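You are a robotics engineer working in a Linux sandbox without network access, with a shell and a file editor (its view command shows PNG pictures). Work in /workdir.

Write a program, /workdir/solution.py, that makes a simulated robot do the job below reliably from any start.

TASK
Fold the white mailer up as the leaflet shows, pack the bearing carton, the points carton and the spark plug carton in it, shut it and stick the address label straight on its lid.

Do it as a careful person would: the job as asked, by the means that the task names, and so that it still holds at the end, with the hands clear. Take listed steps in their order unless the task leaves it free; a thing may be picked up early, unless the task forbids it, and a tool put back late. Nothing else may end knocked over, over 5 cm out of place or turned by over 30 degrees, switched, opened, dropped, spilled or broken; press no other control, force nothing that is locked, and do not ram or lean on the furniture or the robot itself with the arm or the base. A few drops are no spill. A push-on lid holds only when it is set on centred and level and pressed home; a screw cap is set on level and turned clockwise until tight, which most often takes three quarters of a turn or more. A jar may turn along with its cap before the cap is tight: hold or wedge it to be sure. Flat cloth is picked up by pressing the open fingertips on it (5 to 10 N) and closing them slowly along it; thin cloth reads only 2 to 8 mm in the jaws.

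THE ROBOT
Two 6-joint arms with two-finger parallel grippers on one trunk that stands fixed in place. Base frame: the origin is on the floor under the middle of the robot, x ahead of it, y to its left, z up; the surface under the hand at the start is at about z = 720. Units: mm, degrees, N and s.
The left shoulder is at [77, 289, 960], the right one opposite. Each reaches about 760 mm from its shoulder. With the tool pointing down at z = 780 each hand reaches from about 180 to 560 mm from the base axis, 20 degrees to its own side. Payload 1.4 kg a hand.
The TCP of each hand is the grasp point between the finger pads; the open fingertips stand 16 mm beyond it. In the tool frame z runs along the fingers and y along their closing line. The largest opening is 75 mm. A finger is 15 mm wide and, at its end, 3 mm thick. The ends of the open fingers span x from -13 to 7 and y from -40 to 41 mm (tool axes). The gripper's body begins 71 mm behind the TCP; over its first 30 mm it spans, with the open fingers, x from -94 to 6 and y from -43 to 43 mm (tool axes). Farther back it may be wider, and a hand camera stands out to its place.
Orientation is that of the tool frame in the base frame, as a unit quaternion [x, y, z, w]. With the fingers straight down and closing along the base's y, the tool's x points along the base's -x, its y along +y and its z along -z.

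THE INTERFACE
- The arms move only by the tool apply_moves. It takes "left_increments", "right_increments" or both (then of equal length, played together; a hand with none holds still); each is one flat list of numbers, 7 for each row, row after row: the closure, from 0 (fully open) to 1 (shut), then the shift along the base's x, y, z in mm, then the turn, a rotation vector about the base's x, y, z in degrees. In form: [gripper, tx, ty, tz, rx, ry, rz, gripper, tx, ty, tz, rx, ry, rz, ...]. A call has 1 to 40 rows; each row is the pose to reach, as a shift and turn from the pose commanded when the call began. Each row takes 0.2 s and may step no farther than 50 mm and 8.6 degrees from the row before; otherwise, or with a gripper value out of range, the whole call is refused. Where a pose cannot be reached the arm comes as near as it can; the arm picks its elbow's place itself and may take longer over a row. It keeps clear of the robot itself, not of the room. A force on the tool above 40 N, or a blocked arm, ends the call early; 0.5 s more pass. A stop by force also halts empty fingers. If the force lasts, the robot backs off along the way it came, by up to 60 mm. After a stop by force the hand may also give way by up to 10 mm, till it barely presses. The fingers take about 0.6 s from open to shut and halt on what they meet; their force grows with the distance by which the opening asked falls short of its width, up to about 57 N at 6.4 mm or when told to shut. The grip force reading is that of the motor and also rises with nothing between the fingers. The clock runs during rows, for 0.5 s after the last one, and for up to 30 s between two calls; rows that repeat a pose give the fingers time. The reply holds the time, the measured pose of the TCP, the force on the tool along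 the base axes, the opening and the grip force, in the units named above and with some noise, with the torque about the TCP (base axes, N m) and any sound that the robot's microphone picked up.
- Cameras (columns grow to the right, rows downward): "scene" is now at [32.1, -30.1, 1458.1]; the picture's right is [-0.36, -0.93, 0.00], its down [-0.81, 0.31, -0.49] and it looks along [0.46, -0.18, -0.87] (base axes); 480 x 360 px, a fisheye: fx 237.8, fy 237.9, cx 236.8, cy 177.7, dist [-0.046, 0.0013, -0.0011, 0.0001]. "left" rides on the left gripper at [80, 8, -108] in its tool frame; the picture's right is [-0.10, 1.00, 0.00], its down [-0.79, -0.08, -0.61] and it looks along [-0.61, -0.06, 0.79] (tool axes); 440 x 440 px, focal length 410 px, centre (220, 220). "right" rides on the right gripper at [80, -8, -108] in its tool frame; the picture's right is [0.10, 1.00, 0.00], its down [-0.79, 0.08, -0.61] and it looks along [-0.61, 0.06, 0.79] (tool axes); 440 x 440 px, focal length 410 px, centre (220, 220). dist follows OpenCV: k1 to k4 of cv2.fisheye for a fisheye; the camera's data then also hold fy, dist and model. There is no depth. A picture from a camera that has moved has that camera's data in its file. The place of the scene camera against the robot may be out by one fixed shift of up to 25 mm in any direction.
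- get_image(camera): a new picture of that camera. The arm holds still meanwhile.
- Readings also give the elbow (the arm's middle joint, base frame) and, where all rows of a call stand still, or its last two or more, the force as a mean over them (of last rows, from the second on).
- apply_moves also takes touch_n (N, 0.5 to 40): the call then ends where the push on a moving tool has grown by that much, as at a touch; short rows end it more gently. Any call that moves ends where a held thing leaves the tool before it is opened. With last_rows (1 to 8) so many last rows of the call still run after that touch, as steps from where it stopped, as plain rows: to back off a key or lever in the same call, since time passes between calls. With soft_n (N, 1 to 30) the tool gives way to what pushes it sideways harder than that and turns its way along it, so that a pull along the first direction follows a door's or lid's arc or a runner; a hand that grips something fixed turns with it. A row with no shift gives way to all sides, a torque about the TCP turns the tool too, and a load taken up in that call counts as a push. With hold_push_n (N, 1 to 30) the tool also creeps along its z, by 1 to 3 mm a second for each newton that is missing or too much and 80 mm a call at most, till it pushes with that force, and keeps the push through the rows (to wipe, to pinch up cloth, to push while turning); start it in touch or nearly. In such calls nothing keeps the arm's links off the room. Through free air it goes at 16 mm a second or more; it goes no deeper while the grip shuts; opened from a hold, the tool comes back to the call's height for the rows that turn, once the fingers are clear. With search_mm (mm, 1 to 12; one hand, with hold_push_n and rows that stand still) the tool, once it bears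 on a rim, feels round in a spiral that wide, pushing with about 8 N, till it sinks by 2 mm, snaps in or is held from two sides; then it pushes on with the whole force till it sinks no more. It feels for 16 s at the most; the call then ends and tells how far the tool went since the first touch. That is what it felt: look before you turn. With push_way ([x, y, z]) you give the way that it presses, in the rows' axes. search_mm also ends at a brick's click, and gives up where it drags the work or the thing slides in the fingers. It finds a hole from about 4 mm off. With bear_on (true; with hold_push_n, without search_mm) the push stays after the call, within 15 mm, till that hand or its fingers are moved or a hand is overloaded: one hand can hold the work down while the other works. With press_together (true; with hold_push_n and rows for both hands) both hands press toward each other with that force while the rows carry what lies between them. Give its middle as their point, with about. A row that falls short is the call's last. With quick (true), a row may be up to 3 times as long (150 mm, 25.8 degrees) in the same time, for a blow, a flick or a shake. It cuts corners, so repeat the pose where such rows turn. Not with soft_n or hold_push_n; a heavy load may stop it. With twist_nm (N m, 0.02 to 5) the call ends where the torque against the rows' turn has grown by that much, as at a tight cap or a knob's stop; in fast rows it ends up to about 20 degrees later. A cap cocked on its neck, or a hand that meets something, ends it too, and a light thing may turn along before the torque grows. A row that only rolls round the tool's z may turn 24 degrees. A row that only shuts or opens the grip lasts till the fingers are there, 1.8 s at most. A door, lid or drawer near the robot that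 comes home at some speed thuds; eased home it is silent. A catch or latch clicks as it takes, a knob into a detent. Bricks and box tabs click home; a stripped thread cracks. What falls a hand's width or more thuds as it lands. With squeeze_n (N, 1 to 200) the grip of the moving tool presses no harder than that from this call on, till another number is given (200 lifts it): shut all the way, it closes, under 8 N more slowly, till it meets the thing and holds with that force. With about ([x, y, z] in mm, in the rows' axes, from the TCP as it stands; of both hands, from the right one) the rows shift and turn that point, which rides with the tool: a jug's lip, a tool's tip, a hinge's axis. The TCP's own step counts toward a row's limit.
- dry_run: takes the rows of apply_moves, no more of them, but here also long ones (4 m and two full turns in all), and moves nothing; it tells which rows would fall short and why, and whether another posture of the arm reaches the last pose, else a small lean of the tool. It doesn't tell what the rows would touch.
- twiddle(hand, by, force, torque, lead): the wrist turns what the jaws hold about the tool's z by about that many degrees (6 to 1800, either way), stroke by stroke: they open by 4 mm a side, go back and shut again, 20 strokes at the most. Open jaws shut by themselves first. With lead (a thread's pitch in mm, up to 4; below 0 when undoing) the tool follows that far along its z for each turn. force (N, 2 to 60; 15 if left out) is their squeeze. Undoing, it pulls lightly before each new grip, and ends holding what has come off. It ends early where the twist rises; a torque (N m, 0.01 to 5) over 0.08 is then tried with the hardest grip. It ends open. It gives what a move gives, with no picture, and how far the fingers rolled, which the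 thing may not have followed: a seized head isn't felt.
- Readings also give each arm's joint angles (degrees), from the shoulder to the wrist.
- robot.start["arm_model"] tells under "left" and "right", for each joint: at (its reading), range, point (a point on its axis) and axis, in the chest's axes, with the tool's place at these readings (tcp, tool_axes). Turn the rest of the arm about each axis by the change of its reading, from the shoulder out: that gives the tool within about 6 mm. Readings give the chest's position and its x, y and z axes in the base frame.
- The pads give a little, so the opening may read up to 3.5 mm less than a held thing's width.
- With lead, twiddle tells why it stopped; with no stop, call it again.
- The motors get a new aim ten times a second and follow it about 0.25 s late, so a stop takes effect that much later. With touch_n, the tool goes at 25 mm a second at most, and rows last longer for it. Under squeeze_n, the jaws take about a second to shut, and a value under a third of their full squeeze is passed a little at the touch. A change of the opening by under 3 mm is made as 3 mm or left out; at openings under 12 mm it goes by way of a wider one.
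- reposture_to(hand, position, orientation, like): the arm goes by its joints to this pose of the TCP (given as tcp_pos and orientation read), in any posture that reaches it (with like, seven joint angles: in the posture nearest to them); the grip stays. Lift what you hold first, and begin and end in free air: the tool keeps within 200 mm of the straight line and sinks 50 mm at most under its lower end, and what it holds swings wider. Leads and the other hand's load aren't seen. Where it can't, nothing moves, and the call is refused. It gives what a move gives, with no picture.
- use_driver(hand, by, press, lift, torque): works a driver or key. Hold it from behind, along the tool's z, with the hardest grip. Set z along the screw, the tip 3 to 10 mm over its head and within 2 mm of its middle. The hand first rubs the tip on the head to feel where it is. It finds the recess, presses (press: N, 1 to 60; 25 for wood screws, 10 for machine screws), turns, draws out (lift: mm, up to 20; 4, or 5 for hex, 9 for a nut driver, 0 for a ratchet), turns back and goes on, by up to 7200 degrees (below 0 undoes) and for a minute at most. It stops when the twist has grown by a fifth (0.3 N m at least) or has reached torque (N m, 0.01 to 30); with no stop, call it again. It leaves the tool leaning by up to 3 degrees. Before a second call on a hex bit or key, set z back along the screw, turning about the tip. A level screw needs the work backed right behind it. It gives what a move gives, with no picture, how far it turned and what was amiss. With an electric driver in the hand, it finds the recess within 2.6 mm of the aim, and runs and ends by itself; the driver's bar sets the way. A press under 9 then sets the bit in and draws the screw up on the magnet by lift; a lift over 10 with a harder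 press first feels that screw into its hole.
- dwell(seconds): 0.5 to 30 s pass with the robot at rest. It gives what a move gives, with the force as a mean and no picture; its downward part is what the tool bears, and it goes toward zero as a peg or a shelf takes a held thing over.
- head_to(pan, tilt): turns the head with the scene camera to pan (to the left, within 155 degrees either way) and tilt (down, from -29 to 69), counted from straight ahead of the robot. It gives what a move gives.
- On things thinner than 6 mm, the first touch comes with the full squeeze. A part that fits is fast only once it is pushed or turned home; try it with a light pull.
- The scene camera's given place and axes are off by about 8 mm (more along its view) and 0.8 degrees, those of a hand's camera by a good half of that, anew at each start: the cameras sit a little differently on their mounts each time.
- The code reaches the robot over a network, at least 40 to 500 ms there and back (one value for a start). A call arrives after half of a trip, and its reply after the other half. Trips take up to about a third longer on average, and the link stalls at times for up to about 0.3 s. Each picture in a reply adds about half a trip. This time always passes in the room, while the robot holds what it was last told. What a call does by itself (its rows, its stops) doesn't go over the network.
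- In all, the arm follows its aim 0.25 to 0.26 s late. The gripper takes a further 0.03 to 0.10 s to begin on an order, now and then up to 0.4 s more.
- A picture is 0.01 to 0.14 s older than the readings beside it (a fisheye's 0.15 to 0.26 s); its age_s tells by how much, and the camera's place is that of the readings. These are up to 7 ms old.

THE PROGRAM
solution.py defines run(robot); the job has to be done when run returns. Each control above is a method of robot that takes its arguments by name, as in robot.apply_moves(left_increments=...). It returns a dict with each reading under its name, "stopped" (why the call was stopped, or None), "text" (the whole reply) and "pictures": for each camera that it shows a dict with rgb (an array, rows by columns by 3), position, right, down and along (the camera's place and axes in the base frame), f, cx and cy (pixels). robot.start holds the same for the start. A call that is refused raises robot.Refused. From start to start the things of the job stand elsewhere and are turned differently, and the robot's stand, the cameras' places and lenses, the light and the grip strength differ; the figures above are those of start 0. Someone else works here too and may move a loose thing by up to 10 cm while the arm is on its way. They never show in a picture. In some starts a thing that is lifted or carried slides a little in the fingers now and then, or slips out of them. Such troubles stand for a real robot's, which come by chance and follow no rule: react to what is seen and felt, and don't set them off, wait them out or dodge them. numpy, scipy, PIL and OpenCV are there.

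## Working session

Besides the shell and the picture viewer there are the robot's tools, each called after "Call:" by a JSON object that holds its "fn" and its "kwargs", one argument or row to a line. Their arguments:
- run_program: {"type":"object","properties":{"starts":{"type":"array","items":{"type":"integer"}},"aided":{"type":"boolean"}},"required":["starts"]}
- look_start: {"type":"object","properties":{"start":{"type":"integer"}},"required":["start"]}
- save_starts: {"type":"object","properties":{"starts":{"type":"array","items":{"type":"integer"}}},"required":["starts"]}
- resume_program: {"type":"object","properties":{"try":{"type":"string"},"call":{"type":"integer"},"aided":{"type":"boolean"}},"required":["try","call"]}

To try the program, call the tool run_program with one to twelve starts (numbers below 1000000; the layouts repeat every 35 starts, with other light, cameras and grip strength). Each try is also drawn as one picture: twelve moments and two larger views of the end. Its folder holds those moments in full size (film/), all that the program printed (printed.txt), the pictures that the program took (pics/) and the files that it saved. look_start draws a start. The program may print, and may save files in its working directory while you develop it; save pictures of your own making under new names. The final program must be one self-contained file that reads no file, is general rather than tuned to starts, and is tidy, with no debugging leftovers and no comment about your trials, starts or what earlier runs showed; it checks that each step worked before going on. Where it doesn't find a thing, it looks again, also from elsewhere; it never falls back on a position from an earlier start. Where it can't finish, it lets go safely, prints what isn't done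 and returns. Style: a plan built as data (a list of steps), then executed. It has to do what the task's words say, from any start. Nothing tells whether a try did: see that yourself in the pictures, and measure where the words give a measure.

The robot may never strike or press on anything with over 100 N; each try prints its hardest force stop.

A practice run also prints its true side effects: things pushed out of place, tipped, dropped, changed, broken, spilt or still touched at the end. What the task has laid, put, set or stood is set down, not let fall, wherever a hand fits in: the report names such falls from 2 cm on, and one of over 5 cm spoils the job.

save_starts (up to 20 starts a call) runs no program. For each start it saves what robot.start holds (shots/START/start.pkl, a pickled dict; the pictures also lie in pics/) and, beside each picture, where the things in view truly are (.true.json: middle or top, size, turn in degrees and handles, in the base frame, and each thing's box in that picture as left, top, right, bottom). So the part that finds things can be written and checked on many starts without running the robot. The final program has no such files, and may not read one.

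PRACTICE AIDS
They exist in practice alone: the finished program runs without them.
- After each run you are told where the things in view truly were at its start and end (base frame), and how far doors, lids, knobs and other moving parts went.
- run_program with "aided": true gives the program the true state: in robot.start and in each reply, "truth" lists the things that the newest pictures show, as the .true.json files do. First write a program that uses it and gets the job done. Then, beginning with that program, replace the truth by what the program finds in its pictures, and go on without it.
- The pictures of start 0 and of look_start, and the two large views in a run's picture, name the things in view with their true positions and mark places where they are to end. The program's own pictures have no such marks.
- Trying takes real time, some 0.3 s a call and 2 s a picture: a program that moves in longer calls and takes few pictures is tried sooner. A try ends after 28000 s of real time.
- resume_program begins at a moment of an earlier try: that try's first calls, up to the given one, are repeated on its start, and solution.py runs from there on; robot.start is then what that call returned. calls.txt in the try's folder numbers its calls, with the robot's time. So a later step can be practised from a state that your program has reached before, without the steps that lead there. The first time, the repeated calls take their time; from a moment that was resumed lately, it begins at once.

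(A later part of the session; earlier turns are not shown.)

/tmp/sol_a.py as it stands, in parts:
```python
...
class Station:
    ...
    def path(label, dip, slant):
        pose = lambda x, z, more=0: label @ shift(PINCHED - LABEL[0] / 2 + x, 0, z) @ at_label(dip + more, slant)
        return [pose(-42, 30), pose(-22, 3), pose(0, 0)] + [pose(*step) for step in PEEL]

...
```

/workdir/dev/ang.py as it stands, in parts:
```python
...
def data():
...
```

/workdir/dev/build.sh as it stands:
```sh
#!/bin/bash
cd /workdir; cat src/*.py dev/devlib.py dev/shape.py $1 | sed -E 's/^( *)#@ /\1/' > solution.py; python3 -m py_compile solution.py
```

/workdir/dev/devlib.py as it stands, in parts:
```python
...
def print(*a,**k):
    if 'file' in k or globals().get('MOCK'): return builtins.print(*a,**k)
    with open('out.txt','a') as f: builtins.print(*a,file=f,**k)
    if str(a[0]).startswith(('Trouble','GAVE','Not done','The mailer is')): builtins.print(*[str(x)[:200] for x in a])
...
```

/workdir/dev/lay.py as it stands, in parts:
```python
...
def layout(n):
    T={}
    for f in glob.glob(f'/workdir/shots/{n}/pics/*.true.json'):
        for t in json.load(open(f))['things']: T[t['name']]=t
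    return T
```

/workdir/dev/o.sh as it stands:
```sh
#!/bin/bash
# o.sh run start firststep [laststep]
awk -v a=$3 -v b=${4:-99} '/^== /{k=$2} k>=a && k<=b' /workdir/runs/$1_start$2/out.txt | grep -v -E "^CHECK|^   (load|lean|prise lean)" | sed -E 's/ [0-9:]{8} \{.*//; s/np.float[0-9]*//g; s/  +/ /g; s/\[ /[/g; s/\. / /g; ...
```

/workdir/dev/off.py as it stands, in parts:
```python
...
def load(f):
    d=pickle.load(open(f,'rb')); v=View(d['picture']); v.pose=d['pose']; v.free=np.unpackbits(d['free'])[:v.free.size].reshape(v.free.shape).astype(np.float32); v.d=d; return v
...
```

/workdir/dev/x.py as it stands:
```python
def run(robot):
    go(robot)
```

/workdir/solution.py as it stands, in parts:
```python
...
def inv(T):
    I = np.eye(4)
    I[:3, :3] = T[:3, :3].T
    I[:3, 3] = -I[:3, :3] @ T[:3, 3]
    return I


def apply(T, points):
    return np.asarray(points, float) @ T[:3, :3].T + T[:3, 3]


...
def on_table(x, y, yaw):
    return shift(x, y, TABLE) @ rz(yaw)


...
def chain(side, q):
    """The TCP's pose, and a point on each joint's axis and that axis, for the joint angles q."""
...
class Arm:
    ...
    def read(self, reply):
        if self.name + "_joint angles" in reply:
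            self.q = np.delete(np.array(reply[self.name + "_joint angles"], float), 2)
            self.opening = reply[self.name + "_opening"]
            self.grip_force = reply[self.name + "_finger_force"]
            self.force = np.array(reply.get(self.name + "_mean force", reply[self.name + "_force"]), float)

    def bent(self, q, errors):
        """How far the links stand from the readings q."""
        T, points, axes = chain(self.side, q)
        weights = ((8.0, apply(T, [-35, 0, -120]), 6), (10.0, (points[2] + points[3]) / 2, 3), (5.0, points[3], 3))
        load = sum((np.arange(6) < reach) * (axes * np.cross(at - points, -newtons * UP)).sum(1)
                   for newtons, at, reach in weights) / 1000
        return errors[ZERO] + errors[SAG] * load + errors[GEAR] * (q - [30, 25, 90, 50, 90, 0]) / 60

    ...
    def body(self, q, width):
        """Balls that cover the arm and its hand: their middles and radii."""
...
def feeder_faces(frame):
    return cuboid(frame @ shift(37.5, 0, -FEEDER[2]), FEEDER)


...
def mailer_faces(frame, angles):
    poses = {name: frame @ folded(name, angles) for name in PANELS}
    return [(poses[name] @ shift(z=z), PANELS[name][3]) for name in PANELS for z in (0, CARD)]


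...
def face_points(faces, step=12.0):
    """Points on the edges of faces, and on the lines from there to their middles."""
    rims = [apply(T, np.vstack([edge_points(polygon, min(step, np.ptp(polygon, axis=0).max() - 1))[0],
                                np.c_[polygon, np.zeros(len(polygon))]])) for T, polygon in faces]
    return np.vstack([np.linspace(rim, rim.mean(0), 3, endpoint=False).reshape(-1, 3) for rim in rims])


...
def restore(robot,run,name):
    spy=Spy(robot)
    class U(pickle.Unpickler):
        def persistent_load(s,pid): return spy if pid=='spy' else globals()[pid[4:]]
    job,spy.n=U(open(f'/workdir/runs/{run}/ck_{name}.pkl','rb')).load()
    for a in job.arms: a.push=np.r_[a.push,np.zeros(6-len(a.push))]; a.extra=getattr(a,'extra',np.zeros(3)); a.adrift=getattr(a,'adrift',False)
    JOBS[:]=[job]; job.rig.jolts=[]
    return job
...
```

```bash
cd /workdir && cat src/e_place.py
```

```text
# ---------------------------------------------------------------- making room

def box(left, right, front, back):
    return [(left, front), (right, front), (right, back), (left, back)]


class Station:
    """Where the mailer lies for a stage of the work: as near to a handy place as may be, with room for all that it
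    and the low parts of the hands sweep. The farther left it lies, the more it is turned."""

    def __init__(self, x, y, most_y, turn, card, hands):
        self.x, self.y, self.most_y, self.turn, self.card = x, y, most_y, turn, card
        self.rim = np.vstack([edge_points(polygon, 8)[0] for polygon in card + hands])

    def yaw(self, y):
        return -90 + self.turn * (y - self.y)

    def cost(self, frame, room):
        x, y = frame[:2, 3]
        lack = max(0, 15 - room(apply(frame, self.rim)).min())
        return np.square([(x - self.x) / 12, (y - self.y) / 50, wrap(yaw_of(frame) - self.yaw(y)) / 4, lack / 2]).sum()

    def place(self, job):
        room = distance_to(job.clutter)
        return min((on_table(x, y, self.yaw(y) + skew) for x, y, skew in product(
            range(self.x, self.x - 55, -6), range(self.y - 60, self.most_y + 1, 10), (-4, 0, 4))), key=lambda T: self.cost(T, room))

    def suits(self, job):
        """Whether the mailer lies well enough where it is."""
        room, best = distance_to(job.clutter), self.place(job)
        return self.cost(job.frame, room) < self.cost(best, room) + 2 or max(np.divide(gap(best, job.frame), (9, 3))) < 1


FLAT = Station(416, 20, 180, 0.12, [BLANK, box(-250, 250, -160, 70)], [box(0, 271, -135, 65)])
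LEFT_SIDE = Station(415, 10, 180, 0.08, [box(-275, 233, -125, 125)], [])
RIGHT_SIDE = Station(395, 10, 240, 0.03, [box(-110, 275, -125, 125)], [box(0, 303, -171, 186), box(0, 360, -156, 96)])
SHUTTING = Station(440, 0, 120, 0.0, [box(-150, 150, -100, 100)], [box(0, 195, -100, 130)])
STATIONS = (FLAT, LEFT_SIDE, RIGHT_SIDE, SHUTTING)
PIVOT = shift(0, 60)            # the middle of the flat blank


def drag_route(job, target):
    """Poses of the flat blank, a stroke apart, that take it to target past the things that can't be moved."""
    room = distance_to(job.clutter | (GRID[..., 0] < 120))
    rim = edge_points(BLANK, 12)[0]
    frame_at = lambda p: on_table(*p) @ inv(PIVOT)
    clear = lambda p: room(apply(frame_at(p), rim)).min()
    start, end = (np.r_[(T @ PIVOT)[:2, 3], yaw_of(T)] for T in (job.frame, target))
    needed, turn, routes = min(20, clear(start) - 3, clear(end) - 3), wrap(end[2] - start[2]), []
    for yaw in start[2] + np.array([turn, turn - 360 * np.sign(turn)]):
        routes.append([start, np.r_[end[:2], yaw]])
        routes += [[start, np.r_[x, y, start[2]], np.r_[x, y, yaw], np.r_[end[:2], yaw]]
                   for x in range(400, 501, 20) for y in range(0, 261, 20)]
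    strokes = lambda a, b: max(np.linalg.norm((b - a)[:2]) / 110, abs(b - a)[2] / 45)
    for route in sorted(routes, key=lambda route: sum(map(strokes, route, route[1:])) + 0.01 * len(route)):
        legs = [(a, b) for a, b in zip(route, route[1:]) if strokes(a, b) > 0.12 or b is route[-1]]
        if all(clear(p) >= needed for a, b in legs for p in np.linspace(a, b, 2 + int(8 * strokes(a, b)))):
            return [frame_at(p) for a, b in legs for p in np.linspace(a, b, 2 + int(strokes(a, b)))[1:]]
    raise Failed("there is no room to turn the mailer")


def between_frames(A, B, count):
    """Frames of the mailer, evenly from A to B."""
    return [blend(A @ PIVOT, B @ PIVOT, s) @ inv(PIVOT) for s in np.linspace(0, 1, count)]


def drag(job, target):
    """One stroke: both hands press on the flat blank and slide it to target."""
    frames = between_frames(job.frame, target, 3 + int(max(np.divide(gap(job.frame @ PIVOT, target @ PIVOT), (20, 8)))))
    middle, on_top = frames[len(frames) // 2], distance_to(~job.table)
    points = np.array([(x, y, CARD) for x in range(-140, 141, 10) for y in range(-100, 221, 10)
                       if cv2.pointPolygonTest(np.float32(BLANK), (x, y), True) > 13])
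    points = points[np.minimum(on_top(apply(job.frame, points)), on_top(apply(target, points))) > 25]
    paths = {}
    for arm in job.arms:
        x, y, _ = (middle @ PIVOT)[:3, 3]
        astray = np.linalg.norm(apply(middle, points) - (np.clip(x, 350, 480), y + 145 * arm.side, TABLE), axis=1)
        cramped = np.maximum(350 - np.min([apply(T, points)[:, 0] for T in frames], 0), 0)
        point = points[(astray + 3 * cramped).argmin()]
        paths[arm] = [shift(*apply(T, point)) @ heading(-5 * arm.side, 72, 180) for T in frames]
        job.swing_to(arm, Way(shift(z=45) @ paths[arm][0], 0))
    job.rig.move({arm: [shift(z=6) @ path[0]] for arm, path in paths.items()})
    job.rig.settle(*job.arms, within=1.5, tries=2)
    job.rig.move({arm: [path[0], Way(push=-7 * UP)] for arm, path in paths.items()}, 40)
    job.rig.follow({arm: [Way(T, push=3.8 * unit((T - last)[:3, 3] + 1e-6) - 7 * UP, loose=UP) for last, T in zip(path, path[1:])]
                    + [Way(path[-1], push=3 * unit((path[-1] - path[-2])[:3, 3] + 1e-6) - 7 * UP, loose=UP)] * 2
                    for arm, path in paths.items()}, most=3, speed=60)
    #@ [brief(job,'dragged',a,'') for a in job.arms]
    job.rig.move({arm: [Way(push=-6 * UP), SLACK, shift(z=40) @ path[-1]] for arm, path in paths.items()})
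    job.frame = target


def shove(job, arm, target):
    """Slides the mailer by its standing front wall."""
    jaws = lambda height=0: shift(-35, -62, 36 + height) @ heading(0, 75, 180)
    job.swing(arm, Way(jaws(80), 40))
    job.confirm()
    job.move(arm, jaws(80), jaws())
    job.rig.settle(arm)
    job.rig.grip(arm, 0, 20)
    job.frame = target
    job.move(arm, jaws(), speed=50)
    job.rig.settle(arm)
    job.rig.grip(arm, 40)
    job.move(arm, jaws(80))


def bring(job, station):
    """Brings the mailer to a station, after taking the cartons out of its way and out of that of later stages."""
    for _ in range(16):
        job.park()
        job.locate()
        flat, there, place = job.angles.get("front", 0) < 45, station.suits(job), station.place(job)
        route = [job.frame] + ([] if there else drag_route(job, place) if flat else [place])
        swept = [laid(T, polygon) for A, B in zip(route, route[1:] + route[-1:]) for T in between_frames(A, B, 8)
                 for polygon in (station.card if there or not flat else [BLANK])]
        for later in STATIONS[STATIONS.index(station):]:
            swept += [laid(T, polygon) for T in [later.place(job)] for polygon in later.card]
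        if clear_cartons(job, footprint(swept)):
            continue
        if there:
            return
        if flat:
            drag(job, route[1])
        else:
            shove(job, job.right if max(T[1, 3] for T in route) < 110 else job.left, place)
    raise Failed("the mailer doesn't get to its place")


# ---------------------------------------------------------------- the cartons

def reach_of(job, arm, grasp, width, obstacles):
    """How well a hand can come to a grasp: the least of its room to its limits and to the things round it."""
    room = arm.room(grasp, grasp @ shift(z=-70), shift(z=40) @ grasp)
    if room < 3:
        return room
    raised = shift(z=14) @ grasp
    return min(room, *(job.clearance(arm, arm.exact(T)[0], min(width + 24, OPEN), obstacles) for T in (raised, raised @ shift(z=-60))))


def packing_hand(job, carton, frame, obstacles):
    """The hand, and the carton's frame among its like turns, that serve best for packing it; and how well."""
    arm = job.left if frame[1, 3] > 0 else job.right
    grasp, width = carton.packing_grasp
    reach, turn = max((reach_of(job, arm, frame @ rz(turn) @ grasp, width, obstacles), turn) for turn in carton.like_turns())
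    return arm, frame @ rz(turn), reach


def pick(job, arm, carton, grasp, width):
    """Takes a carton from the table, after a close look at it."""
    job.swing_to(arm, Way(carton.frame @ grasp @ shift(z=-70), OPEN))
    job.rig.settle(arm, within=1.5, tries=2)
    view = job.look(arm)
    seen = carton.find(view, np.linalg.norm(GRID - carton.frame[:3, 3] * (1, 1, 0), axis=2) < 70)
    if seen is None:
        raise Moved("the %s isn't where it was" % carton.name)
    seen = fit_place(view, view.foreign, carton.faces, seen, 5.0)[0]
    seen = min((seen @ rz(turn) for turn in carton.like_turns()), key=lambda T: gap(T, carton.frame)[1])
    #@ if not globals().get('MOCK'): print('   close look',carton.name,(seen-carton.frame)[:3,3],round(wrap(yaw_of(seen)-yaw_of(carton.frame)),1),carton.note)
    if max(np.divide(gap(seen, carton.frame), (28, 20))) > 1:
        raise Moved("the %s has been moved" % carton.name)
    job.rig.move({arm: [Way(seen @ grasp @ shift(z=-35), min(width + 24, OPEN))]})
    job.rig.settle(arm)
    job.rig.move({arm: [seen @ grasp]}, 60)
    job.rig.settle(arm, tries=2)
    for squeeze in (11, 14, 17):
        #@ squeeze+=X.get('more',0)
        job.rig.grip(arm, 0, squeeze)
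        job.rig.wait(1)
        #@ print('   gripped',squeeze,arm.opening,arm.grip_force)
        if arm.grip_force > 8:
            break
    check_held(arm, carton, width)
    job.rig.move({arm: [shift(z=22) @ seen @ grasp]}, 60)


def check_held(arm, carton, width):
    if not width - 6 < arm.opening < width + 3:
        raise Failed("the %s isn't in the fingers" % carton.name)


def set_down(job, arm, carton, frame, grasp, width):
    job.rig.move({arm: [shift(z=7) @ frame @ grasp]}, 60)
    job.rig.settle(arm)
    check_held(arm, carton, width)
    job.rig.move({arm: [shift(z=-2.5) @ frame @ grasp]}, 30)
    job.rig.grip(arm, width + 7)
    carton.frame = frame


def move_aside(job, carton, swept):
    """Sets a carton down clear of the swept cells, and turned as the packing grasp needs."""
    obstacles = job.obstacles(carton)
    others = footprint(laid(c.frame, rectangle(*c.size[:2])) for c in job.cartons if c is not carton)
    rim = edge_points(rectangle(*carton.size[:2]), 10)[0]
    limits = [(distance_to(cells), least) for cells, least in ((swept, 40), (job.clutter, 45), (others, 45), (~job.table, 22))]
    here = carton.frame[:3, 3]
    side = 1 if here[1] > 0 else -1
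    spots = [(x, y, yaw) for x in range(260, 661, 20) for y in range(-600, 641, 20) for yaw in range(-40, 41, 20)]
    cost = lambda x, y, yaw: (0.4 * np.hypot(x - here[0], y - here[1]) + np.hypot(x - 420, y - 330 * side)
                              + abs(yaw - np.degrees(np.arctan2(y - 300 * side, x - 60))))
    grasps = []
    for arm, turn, dip, roll, ahead in product(job.arms, range(0, 360, 90), (90, 70, 55, 45), (0, 180), (0, -0.25)):
        grasp, width = carton.grasp(dip, ahead, turn, roll)
        if width < 65:
            reach = reach_of(job, arm, carton.frame @ grasp, width, obstacles)
            grasps.append((min(reach, 10) + dip / 50 + 8 * ahead - width / 20 + arm.side * side, arm, grasp, width))
    grasps.sort(key=lambda option: -option[0])
    places = (on_table(*spot) for spot in sorted(spots, key=lambda spot: cost(*spot)))
    places = (T for T in places if all(room(apply(T, rim)).min() > least for room, least in limits))
    places = list(islice((T for T in places if packing_hand(job, carton, T, obstacles)[2] > 8), 12))
    for (merit, arm, grasp, width), place, turn in product(grasps[:12], places, carton.like_turns()):
        end = place @ rz(turn)
        if reach_of(job, arm, end @ grasp, width, obstacles) > 5:
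            #@ print('   aside',carton.name,here,round(yaw_of(carton.frame)),'->',place[:2,3],round(yaw_of(place)),arm.name,round(merit),width)
            pick(job, arm, carton, grasp, width)
            job.swing_to(arm, shift(z=22) @ end @ grasp, carton)
            set_down(job, arm, carton, end, grasp, width)
            job.rig.move({arm: [Way(width=min(width + 24, OPEN)), shift(z=50) @ end @ grasp]})
            return
    raise Failed("there is no free place for the " + carton.name)


def clear_cartons(job, swept):
    """Moves one carton that lies in or at the swept cells, if there is one; tells whether it did."""
    room = distance_to(swept)
    for carton in job.cartons:
        carton.frame = job.find(carton.find, carton.name)
    for carton in job.cartons:
        if room(laid(carton.frame, rectangle(*carton.size[:2]))).min() < 14:
            move_aside(job, carton, swept)
            return True
    return False


def inside(job):
    """The cells of the map over the mailer's floor."""
    return footprint([laid(job.frame, box(-85, 85, -55, 55))])


def is_packed(job, carton):
    packed = carton.coloured(job.look(), inside(job))[0] > 0.12
    if packed:
        job.cartons.remove(carton)
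    return packed


def pack(job, carton):
    carton.frame = job.find(carton.find, carton.name)
    arm, frame, reach = packing_hand(job, carton, carton.frame, job.obstacles(carton))
    if reach < 4:
        move_aside(job, carton, footprint(laid(job.frame, polygon) for polygon in SHUTTING.card))
        arm, frame, reach = packing_hand(job, carton, carton.frame, job.obstacles(carton))
    grasp, width = carton.packing_grasp
    carton.frame = frame
    pick(job, arm, carton, grasp, width)
    over = lambda x, y, z: job.frame @ shift(x, y, z) @ rz(90) @ grasp
    (x, y), beside = carton.slot, -175 * arm.side
    job.swing_to(arm, over(beside, -35, 25), carton)
    job.locate()
    check_held(arm, carton, width)
    job.rig.move({arm: [over(beside, -35, 76), over(x, min(y, 0), 76), over(x, y, 70)]}, 100)
    job.rig.settle(arm, within=1.5, tries=2)
    set_down(job, arm, carton, job.frame @ shift(x, y, CARD) @ rz(90), grasp, width)
    #@ brief(job,'set',arm,arm.name)
    job.rig.move({arm: [over(x, y, 66), over(x, min(y, 0), 76), over(beside, -35, 90)]}, 100)
    job.stand_off(arm)
```

```bash
cd /workdir && W=260 dev/o.sh 098 22 11 | tail -12; echo; tail -5 runs/098_start22/moves.txt | cut -c1-200; echo; W=260 dev/o.sh 098 10 2 | tail; tail -4 runs/098_start10/moves.txt | cut -c1-200; ls runs/098_start22 | grep -v -E "^v_|^ck_"; nproc
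```

```text
== 11 fold the right ears in
[770] at [417 98] -82.3 share 0.96 err [-11.3 -1.6 0.7] Lin=96/90 Ltop=80/90
[773] at [417 98] -82.3 share 0.96 err [-11.3 -1.6 0.7] Ltop=80/90
[797] at [393 219] -83.4 share 0.99 err [-11.1 -1.8 -0.4] Lin=96/90 Ltop=80/90
[800] at [393 219] -83.4 share 1.00 err [-11 -1.9 -0.4] Lin=96/90 Ltop=80/90
[807] at [393 219] -83.3 share 0.97 err [-10.9 -1.8 -0.3] Ltop=80/90
[828] back ear r [61.6 46 17.5] F[1.4 -2 1.5] w0 g44 bW=88 fW=90 LfE=90 RbE=166 RfE=-1 [404,221,721] -83
 [847] STOP stopped in row 3 (right hand): the arm was blocked (forearm on something outside); the commanded pose is now the measured one
 stop dev ('l', array([0.7, 5.7, 2.3, 8 , 3.4, -0.6]), array([90., 16]), array([4., 28., 142., -22., 79., 12])) ('r', array([3.2, 4.9, -0 , 5.7, -2.2, 0.6]), array([69., 11]), array([41., 67., 63., 35., 52., 115]))
Trouble as I tried to fold the right ears in: a move was cut short: stopped in row 3 (right hand): the arm was blocked (forearm on something outside); the commanded pose is now the measured one.
GAVE UP fold the right ears in
[851] failed l [-11.5 -1.2 5.2] F[-1.6 -2.6 6.6] w0 r [61.6 -8.6 42.4] F[0.5 0.2 0.4] w0 | bW=88 fW=89 LinW=90 LWtop=90 lid=1 RbE=99 RfE=117 RinW=19 Rlidwing=0 RoutW=0 RWtop=0 tuck=0 | [404, 221, 721] yaw -84 tilt 0

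842 r want[104. -19.  20.] miss[ 1.  2. -1.] push[-0.8 -0.1 -0.3] w0 g44 dq[-0.  1. -1.  1. -2.  1.]
843 r want[ 93. -20.  21.] miss[ 1.  3. -0.] push[-0.8 -0.4 -0.2] w0 g44 dq[ 1.  1. -0.  1. -2.  1.]
844 r want[ 83. -24.  21.] miss[ 3.  1. -0.] push[-0.9 -0.6 -0.2] w0 g44 dq[ 1.  1. -1.  1. -2.  1.]
845 r want[ 74. -29.  20.] miss[0. 4. 4.] push[-1.5 -0.7 -0.4] w0 g44 dq[ 1.  2. -1.  1. -2.  1.]
846 r want[ 66. -36.  19.] miss[-1. 16. 15.] push[-1.9 -0.9 -1. ] w0 g44 dq[ 2.  3. -1.  2. -2.  1.]

== 2 lay the mailer ready
[69] at [382 85] -97.3 share 1.00 err [-11.1 0.8 0.7]
 aside bearing carton [219.8 128.7 720 ] 77 -> [400 400] 20 left 10 52
 close look bearing carton [-2.6 -3.2 3.8] 2.7 ((0.62111455), (0.7884615384615384))
 [85] left hand out of reach, approached as far as the arm can: row 2 (row 2: the arm would meet the robot's body; short by 8.0 mm and 0.0 degrees)
 [86] left hand out of reach, approached as far as the arm can: row 1 (row 1: the arm would meet the robot's body; short by 14.0 mm and 1.0 degrees)
 [87] left hand out of reach, approached as far as the arm can: row 1 (row 1: the arm would meet the robot's body; short by 21.0 mm and 1.0 degrees)
Trouble as I tried to lay the mailer ready: a pose is out of reach: row 1 (row 1: the arm would meet the robot's body; short by 21.0 mm and 1.0 degrees).
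GAVE UP lay the mailer ready
[91] failed l [-31.4 -172.3 34.6] F[-0.6 0.2 0.8] w75 | bW=0 fW=0 LfE=0 LinW=0 LoutW=0 LWtop=0 RfE=0 RoutW=0 RWtop=0 | [393, 84, 721] yaw -98 tilt 0
64 r want[614. -78. 210.] miss[ 0. -1. -2.] push[0. 0. 0.] w75 g0 dq[-0. -1. -1.  1.  1. -1.]
67 r want[599. -76. 210.] miss[-0. -3. -3.] push[0. 0. 0.] w75 g0 dq[-0.  1. -1.  1.  1.  1.]
70 l want[ -47. -164.   74.] miss[-2. -4. -2.] push[0. 0. 0.] w75 g0 dq[ 1. -1.  0. -1. -1.  2.]
76 l want[ -31. -168.   45.] miss[-1. -9. -1.] push[0. 0. 0.] w75 g0 dq[ 0.  1.  0. -2.  1.  1.]
calls.txt
film
film.png
log.txt
map_300.png
map_5.png
map_69.png
moves.txt
out.txt
pics
printed.txt
s_666_ears_scene.png
s_750_leant_left.png
s_751_leant_scene.png
s_849_failed_scene.png
s_850_failed_left.png
s_851_failed_right.png
solution.py
2
```

View /workdir/runs/098_start22/s_849_failed_scene.png

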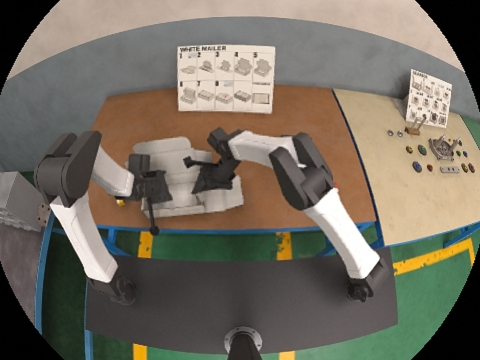

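View /workdir/runs/098_start22/map_300.png

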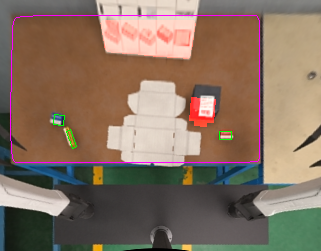

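```bash
cd /workdir && cat runs/098_start22/printed.txt | head -5; cat dev/lay.py; python3 - <<'E'
import json,glob
for f in sorted(glob.glob('shots/22/*scene*.true.json')+glob.glob('shots/22/pics/*scene*.true.json')):
    for t in json.load(open(f)): print({k:v for k,v in t.items() if k in('name','centre','size','yaw','top')})
E
grep -n "def feeder_faces" -A16 src/c_see.py
```

```text
Trouble as I tried to fold the right ears in: a move was cut short: stopped in row 3 (right hand): the arm was blocked (forearm on something outside); the commanded pose is now the measured one.
GAVE UP fold the right ears in
import json,glob,numpy as np
def layout(n):
    T={}
    for f in glob.glob(f'/workdir/shots/{n}/pics/*.true.json'):
        for t in json.load(open(f))['things']: T[t['name']]=t
    return T
217:def feeder_faces(frame):
218-    return cuboid(frame @ shift(37.5, 0, -FEEDER[2]), FEEDER)
219-
220-
221-def find_blank(view):
222-    """The flat blank's frame from a scene picture, and the share of its outline that is seen there."""
223-    plan = view.plan(np.clip(4 * view.card - 1, 0, 1))
224-    half, best = 66, (-np.inf,)
225-    for yaw in range(-180, 180, 4):
226-        inside = np.zeros((2 * half + 1,) * 2, np.float32)
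227-        corners = np.array(BLANK) @ rz(yaw)[:2, :2].T / PITCH + half
228-        cv2.fillPoly(inside, [np.round(corners * 8).astype(np.int32)], 1.0, shift=3)
229-        score, place = peak(cv2.filter2D(plan, -1, blur(inside, 0.8) - blur(inside, 3), borderType=cv2.BORDER_CONSTANT))
230-        best = max(best, (score, *place[:2], yaw))
231-    frame = fit_place(view, view.card, blank_faces, on_table(*best[1:]))[0]
232-    return frame, fit_place(view, view.card, blank_faces, frame, 25.0)[1]
233-Traceback (most recent call last):
  File "<stdin>", line 3, in <module>
AttributeError: 'str' object has no attribute 'items'
```

```bash
cd /workdir && cat dev/mock.py | head -100; cat > /tmp/a.py <<'E'
import sys; sys.path.insert(0,'/workdir/dev')
from lay import layout
for n in (22,10):
  for k,t in layout(n).items():
    if 'mailer ' not in k: print(n,k,t.get('centre'),t.get('size'),t.get('yaw'))
E
python3 /tmp/a.py
```

```text
"""offline run of the plan with an ideal robot and ideal sight: mock.py layouts [first last] ; V=1 for clearances"""
import sys,os,time,numpy as np
sys.path.insert(0,'/workdir/dev'); os.makedirs('/tmp/mock',exist_ok=True); os.chdir('/tmp/mock')
from lay import layout
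G={'__name__':'sol'}; exec(compile(open(os.environ.get('SOL','/workdir/solution.py')).read(),'solution.py','exec'),G); globals().update({k:v for k,v in G.items() if not k.startswith('__') and k!='print'})
G['MOCK']=True; V=int(os.environ.get('V',0))
def call(s,control,**a):
    for arm in s.arms: arm.q=arm.goal.copy(); arm.opening=arm.width or (60 if any(f.name=="prise" for f in __import__("traceback").extract_stack()) else 0)
    s.heard+='click'; return {'stopped':None}
Rig.call=call; Rig.wait=lambda s,seconds=0:None; Rig.settle=lambda s,*a,**k:None
G['brief']=G['show']=G['save']=G['check_held']=G['log_view']=lambda *a,**k:None
Job.look=lambda s,arm=None:type('V',(),dict(foreign=None,light=0))(); Job.locate=lambda s,*a:None; Job.calibrate=lambda s,n:None; Job.map_table=lambda s:None; Job.sight_blank=lambda s:(s.frame,0)
Job.fit=lambda s,v,f,u:(f,{'lid':90},1); Job.find=lambda s,finder,what:s.label if what=='label' else finder.__self__.frame
Carton.find=lambda s,v,w:s.frame; Carton.note=0; G['fit_place']=lambda v,i,f,frame,rise=0:(frame,1); G['seek']=lambda v,p,f,*a:f; G['label_is_on']=lambda *a:True; Carton.coloured=lambda *a:(1,0)
def links(side,q):
    P=chain(side,q)[1]
    return np.vstack([np.linspace(P[2],P[3],16),np.linspace(P[3],P[4],5)])
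def cloud(side,q,w,fingers):
    p,n=hand_cloud(side,w); keep=np.ones(len(p),bool) if fingers else ~np.isin(n,('f1','f2'))
    return apply(chain(side,q)[0],p[keep]),n[keep]
def hgap(qa,wa,qb,wb,fingers):
    if np.linalg.norm((chain(1,qa)[0]-chain(-1,qb)[0])[:3,3])>480: return 999,''
    a,na=cloud(1,qa,wa,fingers); b,nb=cloud(-1,qb,wb,fingers); la,lb=links(1,qa),links(-1,qb); ta,tb=cKDTree(a),cKDTree(b)
    d,i=ta.query(b,distance_upper_bound=120); j=d.argmin(); out=[(d[j],na[min(i[j],len(a)-1)]+'/'+nb[j])]
    d,i=ta.query(lb); out.append((d.min()-35,na[i[d.argmin()]]+'/link')); d,i=tb.query(la); out.append((d.min()-35,'link/'+nb[i[d.argmin()]]))
    out.append((cKDTree(la).query(lb)[0].min()-70,'link/link'))
    return min(out)
_send=Rig.send; _move=G['_rmove']
BL=[]
def move(s,paths,speed=120.0,**o):
    BL.clear()
    before={arm:(arm.goal,arm.aim,arm.width) for arm in s.arms}; sent={}; n0=len(LEANS); trace={arm:[] for arm in s.arms}; give=Arm.give
    def g(arm,q,f):
        if sys._getframe(1).f_code.co_name=='move': trace[arm].append(q); BL.append((round(40+6*max(1.3*np.linalg.norm(f[:3])-1.5,0)-12-gap(chain(arm.side,q)[0],chain(arm.side,q+give(arm,q,1.3*f))[0])[0]),arm.name[0],round(np.linalg.norm(f[:3]),1)))
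        return give(arm,q,f)
    Arm.give=g; Rig.send=lambda s,aims,**o:sent.update(aims)
    try: _move(s,paths,speed,**o)
    finally: Arm.give=give; Rig.send=_send
    n=max(map(len,sent.values())); job=JOBS[0]; notes={}; gc=gw=gm=(999,'')
    things=[(c.name[:5],cKDTree(face_points(c.faces(c.frame),5))) for c in job.cartons]+[('feeder',cKDTree(face_points(feeder_faces(job.label),6)))]
    for k in sorted(set(range(0,n,max(1,n//int(os.environ.get("N",6)))))|{n-1}) if V else ():
        st=[(trace[a][k],*sent[a][k]) if a in sent else before[a] for a in s.arms]
        true=[x[0]+a.bent(x[0],a.errors) for a,x in zip(s.arms,st)]
        gc=min(gc,hgap(st[0][1],st[0][2],st[1][1],st[1][2],False)); gw=min(gw,hgap(true[0],st[0][2],true[1],st[1][2],True))
        if len(sent)==1:
            i=int(s.left in sent); gm=min(gm,(*hgap(st[0][i],st[0][2],st[1][1-i],st[1][2],False),k,n))
        for a,x in zip(s.arms,st):
            if a not in sent: continue
            dq=np.abs(x[1]-x[0]).max()
            if dq>11: notes[a.name[0]+' LOAD']=min(notes.get(a.name[0]+' LOAD',(99,)),(-dq,''))
            p=apply(a.tip_at(x[0])@inv(TIP),hand_cloud(a.side,x[2])[0][::3])
            for nm,tree in things:
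                d=tree.query(p,distance_upper_bound=9)[0].min()
                if d<8 and not any(f.name in('pick','set_down','pack','move_aside') and getattr(sys._getframe(i).f_locals.get('carton'),'name','')[:5]==nm for i,f in enumerate(__import__('traceback').extract_stack()[::-1])): notes[a.name[0]+' '+nm]=min(notes.get(a.name[0]+' '+nm,(99,)),(d,''))
            ang=getattr(job,'assume',None)
            if ang is not None and V>1:
                for c in clearances(a.side,a.tip_at(x[0]),x[2],ang((k+1)/n) if callable(ang) else ang,job.frame,near=6):
                    key,_,v=c.partition('='); key,_,at=key.partition('@'); key=a.name[0]+' '+key
                    if 'ROOM' not in key: notes[key]=min(notes.get(key,(99,)),(float(v.split()[0]) if v else 0,at))
    for a in sent: a.aim,a.width=sent[a][-1]
    call(s,'')
    t=' '.join((['MIX %.0f %s %d/%d'%gm] if gm[0]<30 else [])+['cmd %.0f %s'%gc]*int(gc[0]<25)+['true %.0f %s'%gw]*int(gw[0]<15)+['[%s%s %.0f]'%(k,'@'+v[1] if v[1] else '',v[0]) for k,v in notes.items()])
    lean=max(LEANS[n0:],key=lambda l:l[1],default=('',0))
    if lean[1]>(5 if V else 10): t+=' lean %s %.0f'%lean
    if min(BL)[0]<8: t+=' BLOCK %d %s %s'%min(BL)
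    if t: print('    %s:'%'/'.join('%s%d'%(f.name[:9],f.lineno) for f in __import__('traceback').extract_stack()[-4:] if f.filename=='solution.py' and f.name not in ('move','follow','swing','draw_back','swing_to')),t)
Rig.follow=lambda s,paths,most=6,speed=80,**o:move(s,paths,speed,**o)
Rig.move=move
_drag=drag; _shove=shove
def drag(job,T): print('    drag',T[:2,3].round(),round(yaw_of(T))); _drag(job,T)
def shove(job,a,T): print('    shove',a.name,T[:2,3].round(),round(yaw_of(T))); _shove(job,a,T)
G['drag']=drag; G['shove']=shove
#MAIN
first,last=map(int,sys.argv[2:4]) if len(sys.argv)>3 else (0,99)
for n in eval('['+sys.argv[1]+']'):
    class R: start=pickle.load(open(f'/workdir/shots/{n}/start.pkl','rb')); Refused=KeyError
    job=Job(Spy(R())); JOBS[:]=[job]; T=layout(n); t0=time.time()
    fr=lambda name,d,turn=0:on_table(*T[name]['centre'][:2],T[name]['yaw']+turn) if name in T else on_table(*d)
    job.frame=fr('white mailer',None); job.label=shift(z=75)@fr('address label',(560,-330,0),90)
    for c,d,turn in zip(job.cartons,((585,336,10),(520,-200,0),(600,420,0)),(0,90,0)): c.frame=fr(c.name,d,turn)
    edge=min([300]+[c.frame[0,3]-38 for c in job.cartons]+[job.frame[0,3]-110])
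    job.table=(GRID[...,0]>edge)&(GRID[...,0]<1000)&(np.abs(GRID[...,1]-job.frame[1,3])<600)
    ex,e0,e1={27:(850,-150,250),16:(810,-200,200),17:(840,-200,200),15:(800,-300,130),6:(715,-90,380),12:(700,-230,200),13:(690,-220,130),14:(650,-250,130),20:(705,-70,360),25:(720,-100,300),11:(735,-200,250),33:(735,-100,300),23:(745,-150,250),10:(735,-200,280),32:(735,-100,300)}.get(n,(765,-300,300)); job.tall=(GRID[...,0]>ex)&(GRID[...,0]<950)&(GRID[...,1]>e0)&(GRID[...,1]<e1)
    job.clutter=footprint(laid(*f) for f in feeder_faces(job.label)+label_faces(job.label))|job.tall
    job.park(); print('#### layout',n,[(round(P[0,3]),round(P[1,3]),round(yaw_of(P))) for s in STATIONS for P in [s.place(job)]])
    for k,step in enumerate(make_plan(job)):
        if k>last: break
        job.assume=dict(job.angles)
        if k<first:
            job.angles.update({3:{"right inner":19},4:{"left inner":19},5:{"front":11},7:{"left wing":14},9:{"left front ear":92,"left back ear":92},11:{"right front ear":92,"right back ear":92}}.get(k,{}))
            if step.at: job.frame=step.at.place(job)
            if k==2:
                for c,p in zip(job.cartons,((500,480,20),(340,-420,-20),(370,480,20))): c.frame=on_table(*p)
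            if step.action is pack: job.cartons.remove(step.arguments[0])
            job.angles.update({m:u[0] for m,u in step.bends.items()}); continue
        if V: print('  ==',k,step.title)
        LOADS.clear()
        try: step.do(job); os.environ.get('L') and print('  load',k,step.title,[max([l[1:] for l in LOADS if l[0]==n],default=0) for n in ('left','right')])
        except Failed as e: print('  FAILED',k,step.title,e,[(f.name,f.lineno) for f in __import__('traceback').extract_tb(e.__traceback__)][2:-1]); job.assume=None; job.let_go(); job.angles.update({m:u[0] for m,u in step.bends.items()})
    print('   %.0f s'%(time.time()-t0))
22 white mailer [511.0, 171.0, 721.0] [206.0, 123.0, 3.0] -155.0
22 bearing carton [509.0, 510.0, 729.0] [52.0, 52.0, 18.0] -103.0
22 points carton [377.0, -37.0, 730.0] [60.0, 40.0, 20.0] 72.0
22 spark plug carton [412.0, 362.0, 732.0] [88.0, 24.0, 24.0] -145.0
22 address label [526.0, -206.0, 795.0] [60.0, 90.0, 0.0] -95.0
22 label feeder [564.0, -209.0, 757.0] [120.0, 118.0, 75.0] -95.0
10 white mailer [393.0, 84.0, 721.0] [206.0, 123.0, 3.0] -98.0
10 bearing carton [230.0, 126.0, 729.0] [52.0, 52.0, 18.0] 79.0
10 points carton [468.0, -229.0, 730.0] [60.0, 40.0, 20.0] 122.0
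10 spark plug carton [269.0, 331.0, 732.0] [88.0, 24.0, 24.0] -75.0
10 address label [367.0, -410.0, 795.0] [60.0, 90.0, 0.0] -101.0
10 label feeder [404.0, -417.0, 757.0] [120.0, 118.0, 75.0] -101.0
```

```bash
cd /workdir && dev/build.sh dev/x.py && cat dev/shape.py | head -60; cat > /tmp/b.py <<'E'
import sys,pickle,numpy as np
G={'__name__':'sol'}; exec(open('/workdir/solution.py').read(),G); globals().update({k:v for k,v in G.items() if not k.startswith('__') and k!='print'})
class R: start={}; Refused=KeyError
job=restore(R(),'098_start22','s10')
L=np.loadtxt('/workdir/runs/098_start22/log.txt')
fr=on_table(393,219,-83.3)
a=job.right
for q in ([41., 67., 63., 35., 52., 115],):
    q=np.array(q,float); m,r=a.body(q,0)
    A={**job.angles,'back':88,'lid':1}
    for name,tree in (('feeder',cKDTree(face_points(feeder_faces(job.label),5))),('mailer',cKDTree(face_points(mailer_faces(fr,A)[::2],5)))):
        d,i=tree.query(m); k=(d-r)[28:].argmin()+28; print(name,k,(d-r)[k],m[k],apply(inv(fr),tree.data[i[k]]))
    print(np.c_[m,r][28:].round()); print(chain(-1,q+a.bent(q,a.errors))[1].round())
print(job.label[:3,3])
E
python3 /tmp/b.py
```

```text
from scipy.spatial import ConvexHull, cKDTree
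def _hullpts(v,step=4):
    v=np.array(v,float); h=ConvexHull(v); out=[]
    for a,b,c in v[h.simplices]:
        n=int(max(np.linalg.norm(a-b),np.linalg.norm(a-c),np.linalg.norm(b-c))/step)+1
        i,j=np.meshgrid(np.arange(n+1),np.arange(n+1)); m=i+j<=n
        out.append(a+np.outer(i[m]/n,b-a)+np.outer(j[m]/n,c-a))
    p=np.vstack(out); _,k=np.unique((p/(step*0.7)).round(),axis=0,return_index=True); return np.vstack([p[k],v])
def _box(x,y,z): return [(a,b,c) for a in x for b in y for c in z]
def _cyl(c,r,z): return [(c[0]+r*cos(a),c[1]+r*sin(a),h) for a in range(0,360,30) for h in z]
FINGER=[_hullpts([(-4,0,16.5),(6,0,16.5),(-4,1.5,16.5),(6,1.5,16.5),(6,0,0),(6,6,0),(-13,0,0),(-10,6,0)],2),
        _hullpts([(6,0,0),(6,6,0),(-13,0,0),(-10,6,0),(-30,0,-10),(-50,0,-32),(6,13,-20),(-35,13,-20),(6,0,-57),(6,30,-45),(6,30,-57),(-70,0,-45),(-60,28,-45),(-90,0,-53),(-90,0,-57),(-90,28,-57)])]
FINGER=np.vstack(FINGER)
PLATE=_hullpts(_box((-95,6),(-50,50),(-57,-85)),6); MOTOR=_hullpts(_cyl((-44,0),29,(-85,-195)),7)
def hand_points(side,width):
    cam=_hullpts(_box((76,100),(8*side-14,8*side+14),(-104,-132)),6); stalk=_hullpts(_box((-15,80),(-6,6),(-118,-128)),6)
    f=FINGER+[0,width/2,0]
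    return dict(f1=f,f2=f*[1,-1,1],plate=PLATE,motor=MOTOR,cam=cam,stalk=stalk)
_HP={}
def hand_cloud(side,width):
    k=(side,round(width))
    if k not in _HP:
        d=hand_points(side,k[1]); _HP[k]=np.vstack(list(d.values())),np.concatenate([[n]*len(p) for n,p in d.items()])
    return _HP[k]
def hand_gap(Ta,wa,Tb,wb):
    a,na=hand_cloud(1,wa); b,nb=hand_cloud(-1,wb)
    d,i=cKDTree(apply(Ta,a)).query(apply(Tb,b)); j=d.argmin(); return d[j],na[i[j]],nb[j]
def _panelpts(name,step=3):
    o=np.array(PANELS[name][3]); lo,hi=o.min(0),o.max(0)
    g=np.array([(x,y) for x in np.arange(lo[0],hi[0],step) for y in np.arange(lo[1],hi[1],step) if cv2.pointPolygonTest(o.astype(np.float32),(float(x),float(y)),False)>=0])
    g=np.vstack([g,edge_points(o,2)[0][:,:2]]); return np.c_[g,np.full(len(g),CARD/2)]
_PP={}; TOUCH=set()
_BLOCK=_hullpts(_box((-32,32),(-30,30),(25,95)),9); _LINK=_hullpts(_box((-100,-20),(-34,34),(-30,45)),10)
def wrist_cloud(side,q):
    """the wrist's motor block and the end of the forearm, in the base frame"""
    _,P,A=chain(side,q); z=A[4]*side; x=unit(P[4]-P[3]); T=shift(*P[4]); T[:3,:3]=np.c_[x,np.cross(z,x),z]
    u=unit(P[2]-P[3]); ring=np.array([30*(cos(a)*A[3]+sin(a)*np.cross(A[3],u)) for a in range(0,360,30)])
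    return np.vstack([apply(T,_BLOCK),apply(T,_LINK),(P[3]+np.arange(0,200,12)[:,None,None]*u+ring).reshape(-1,3)])
def clearances(side,tip,width,ang,B,skip=(),near=12):
    """hand (tip pose in the base frame) against panels, table, deck"""
    if not _PP: _PP.update({n:_panelpts(n) for n in PANELS})
    p,names=hand_cloud(side,width); p=apply(tip@inv(TIP),p); wc=wrist_cloud(side,joints_for(side,tip@inv(TIP))[0]); p=np.vstack([p,wc]); names=np.r_[names,['wrist']*len(wc)]; tree=cKDTree(apply(inv(B),p)); out=[]
    for n in PANELS:
        if n in skip: continue
        d,i=tree.query(apply(folded(n,ang),_PP[n]),distance_upper_bound=near+2); j=d.argmin()
        if d[j]<near:
            along=-apply(inv(tip),p[i[j]])[2]
            if not(along<20 and (abs(folded(n,ang)[2,2])>0.999 or n in TOUCH)): out.append('%s:%s@%.0f=%.0f'%(n,names[i[j]],along,d[j]-1.4))
    body=p[apply(inv(tip),p)[:,2]<-30]
    if body[:,2].min()<TABLE+near: out.append('table=%.0f'%(body[:,2].min()-TABLE))
    q,room=joints_for(side,tip@inv(TIP)); P=chain(side,q)[1]
    if room<10: out.append('ROOM=%.0f q=%s'%(room,q.round()))
    if (P[4][0]<205 and P[4][2]<975) or ((p[:,0]<165)&(p[:,2]>800)&(p[:,2]<920)).any(): out.append('DECK')
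    return out
feeder 49 154.94004044500582 [450.4  23.8 875.3] [373.6  63.3  75. ]
mailer 52 -7.011485570621804 [499.8  66.  886.9] [144.2  66.7 157.5]
[[ 400.  147.  920.   21.]
 [ 415.  153.  919.   21.]
 [  83. -288.  953.   42.]
 [ 109. -265.  968.   42.]
 [ 135. -243.  983.   42.]
 [ 162. -220.  998.   42.]
 [ 188. -198. 1013.   42.]
 [ 214. -175. 1028.   42.]
 [ 240. -153. 1043.   42.]
 [ 266. -130. 1059.   42.]
 [ 295. -105. 1105.   38.]
 [ 313.  -90. 1085.   38.]
 [ 331.  -75. 1065.   38.]
 [ 349.  -60. 1046.   38.]
 [ 368.  -44. 1026.   38.]
 [ 386.  -29. 1007.   38.]
 [ 404.  -14.  987.   38.]
 [ 422.    1.  968.   38.]
 [ 440.   16.  948.   38.]
 [ 440.   16.  948.   38.]
 [ 445.   20.  912.   38.]
 [ 450.   24.  875.   38.]
 [ 450.   24.  875.   38.]
 [ 475.   45.  881.   38.]
 [ 500.   66.  887.   38.]]
[[  60. -300.  960.]
 [  75. -287.  960.]
 [ 261. -128. 1059.]
 [ 432.   17.  943.]
 [ 441.   24.  870.]
 [ 441.   24.  870.]]
[ 515.9 -206.3  795. ]
```

```bash
cd /workdir && cat /tmp/scan.sh; python3 -u dev/mock.py "*range(35)" 0 0 2>&1 | grep "####"; V=2 N=12 python3 -u dev/mock.py 22 11 12 2>&1 | cut -c1-220
```

```text
#!/bin/bash
# scan.sh name layouts first last 'sed expr'
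sed -E "$5" /workdir/solution.py > /tmp/sol_$1.py
echo "== $1: $5"; SOL=/tmp/sol_$1.py V=${V:-1} python3 -u /workdir/dev/mock.py $2 $3 $4 2>&1 | grep -E "${G:-MIX|cmd|lean|BLOCK|FAIL|Error}" | cut -c1-${W:-150}
#### layout 0 [(416, 20, -90), (415, 10, -90), (395, 10, -90), (440, 0, -90)]
#### layout 1 [(416, 40, -88), (415, 40, -88), (395, 130, -90), (440, 20, -90)]
#### layout 2 [(416, 20, -90), (415, 10, -90), (395, 50, -89), (440, 0, -90)]
#### layout 3 [(416, 20, -90), (415, 10, -90), (395, 10, -90), (440, 0, -90)]
#### layout 4 [(416, 20, -90), (415, 10, -90), (395, 90, -88), (440, 0, -90)]
#### layout 5 [(416, 20, -90), (415, 10, -90), (395, 10, -90), (440, 0, -90)]
#### layout 6 [(404, 20, -90), (409, 50, -87), (389, 140, -86), (440, 40, -90)]
#### layout 7 [(416, 20, -90), (415, 10, -90), (383, 90, -88), (440, 0, -90)]
#### layout 8 [(416, 20, -90), (415, 10, -90), (395, 40, -89), (440, 0, -90)]
#### layout 9 [(416, 20, -90), (415, 10, -90), (395, 80, -92), (440, 0, -90)]
#### layout 10 [(416, 20, -90), (415, 10, -90), (395, 30, -89), (440, 0, -90)]
#### layout 11 [(416, 70, -84), (415, 30, -88), (395, 160, -86), (440, 0, -90)]
#### layout 12 [(392, 20, -90), (415, 20, -89), (389, 130, -86), (440, 0, -90)]
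#### layout 13 [(416, 140, -72), (415, 10, -90), (395, 60, -88), (440, 0, -90)]
#### layout 14 [(386, 150, -70), (415, 10, -90), (395, 70, -88), (440, 0, -90)]
#### layout 15 [(416, 20, -90), (415, 10, -90), (395, 20, -90), (440, 0, -90)]
#### layout 16 [(416, 20, -90), (415, 10, -90), (395, 40, -89), (440, 0, -90)]
#### layout 17 [(416, 20, -90), (415, 10, -90), (395, 10, -90), (440, 0, -90)]
#### layout 18 [(416, 20, -90), (415, 10, -90), (395, 60, -88), (440, 0, -90)]
#### layout 19 [(416, 20, -90), (415, 10, -90), (395, 90, -88), (440, 0, -90)]
#### layout 20 [(392, 110, -79), (415, 90, -84), (389, 210, -84), (440, 70, -90)]
#### layout 21 [(416, 20, -90), (415, 30, -88), (389, 90, -88), (440, 0, -90)]
#### layout 22 [(404, 30, -93), (415, 100, -83), (371, 170, -89), (440, 70, -90)]
#### layout 23 [(416, 50, -86), (415, 10, -90), (395, 130, -86), (440, 0, -90)]
#### layout 24 [(416, 50, -86), (415, 30, -88), (395, 140, -86), (440, 0, -90)]
#### layout 25 [(410, 20, -90), (415, 10, -90), (395, 90, -88), (440, 0, -90)]
#### layout 26 [(416, 20, -90), (415, 10, -90), (395, 110, -87), (440, 0, -90)]
#### layout 27 [(416, 20, -90), (415, 10, -90), (395, 110, -87), (440, 0, -90)]
#### layout 28 [(416, 20, -90), (415, 10, -90), (389, 50, -93), (440, 0, -90)]
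#### layout 29 [(416, 20, -90), (415, 10, -90), (395, 60, -88), (440, 0, -90)]
#### layout 30 [(416, 20, -90), (415, 10, -90), (395, 70, -88), (440, 0, -90)]
#### layout 31 [(416, 20, -90), (415, 10, -90), (395, 50, -89), (440, 0, -90)]
#### layout 32 [(416, 30, -89), (415, 10, -90), (389, 0, -94), (434, 10, -90)]
#### layout 33 [(410, 60, -85), (409, 110, -82), (377, 190, -85), (434, 90, -90)]
#### layout 34 [(416, 20, -90), (415, 10, -90), (395, 50, -89), (440, 0, -90)]
#### layout 22 [(404, 30, -93), (415, 100, -83), (371, 170, -89), (440, 70, -90)]
  == 11 fold the right ears in
    shove left [371. 170.] -89
    shove1388: [l tuck:wrist@163 -1] [l front:f2@16 -1] [l front:f1@6 -1]
    fold_ears1820/hold_floo1635:  lean left 6
    fold_ear1784: [r right back ear:f1@24 2]
    fold_ear1784: [r right back ear:f1@24 -0]
    fold_ear1784: [r right wing:plate@73 4]
    fold_ear1784: [r right wing:plate@73 0]
    fold_ear1784: [r right wing:plate@73 2]
    fold_ear1784: [r right wing:plate@73 3]
    fold_ear1784: [r right wing:plate@73 2]
    fold_ear1784: [r right wing:plate@73 0]
    fold_ears1823/fold_ear1789: [r right wing:plate@73 1]
    fold_ears1824/fold_ear1781: [r DECK 0] [r right front ear:f1@31 -1] lean right 10
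    fold_ear1784: [r right front ear:f1@25 -1] [r DECK 0] lean right 8
    fold_ear1784: [r right front ear:f1@21 -1] [r DECK 0] lean right 6
    fold_ear1784: [r DECK 0]
    fold_ear1784: [r right front ear:f1@24 -1]
    fold_ear1784:  lean right 8
    fold_ear1784:  lean right 6
    fold_ear1784: [r right wing:wrist@141 0]
    fold_ear1784: [r right wing:wrist@140 -1]
    fold_ear1784: [r right wing:wrist@145 -1]
    fold_ear1784: [r right wing:wrist@154 -1] [r right back ear:f1@48 4]
    fold_ear1784: [r right back ear:plate@73 -0] [r right wing:wrist@181 -1] [r right outer:plate@73 2] [r right top:plate@73 4] [r table 5] lean right 9
    fold_ears1824/fold_ear1789: [r right back ear:plate@73 0] [r right wing:wrist@143 -1] [r right back ear:f1@48 4]
    fold_ears1829/<lambda>1639:  lean left 6
  == 12 roll the right wall over
    fold_side1927/hold_floo1635:  lean left 6
    roll_side1863: [r right inner:f1@29 -1]
    fold_side1930/seat_side1905: [r right top:f2@30 1]
    fold_side1930/seat_side1915: [r right top:f2@30 -1] [r right front ear:f1@41 -1] [r right back ear:f1@21 -1] [r right top:f1@29 -1] [r right inner:f1@20 -1] [r right back ear:f2@34 -1] [r right front ear:f2@52 -1]
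    fold_side1930/seat_side1915: [r right front ear:f2@52 -1] [r right top:f2@41 -1]
    fold_side1930/seat_side1919: [r right front ear:f2@52 -1] [r right top:f2@41 -1]
    fold_side1935/<lambda>1639:  lean left 6
   13 s
```

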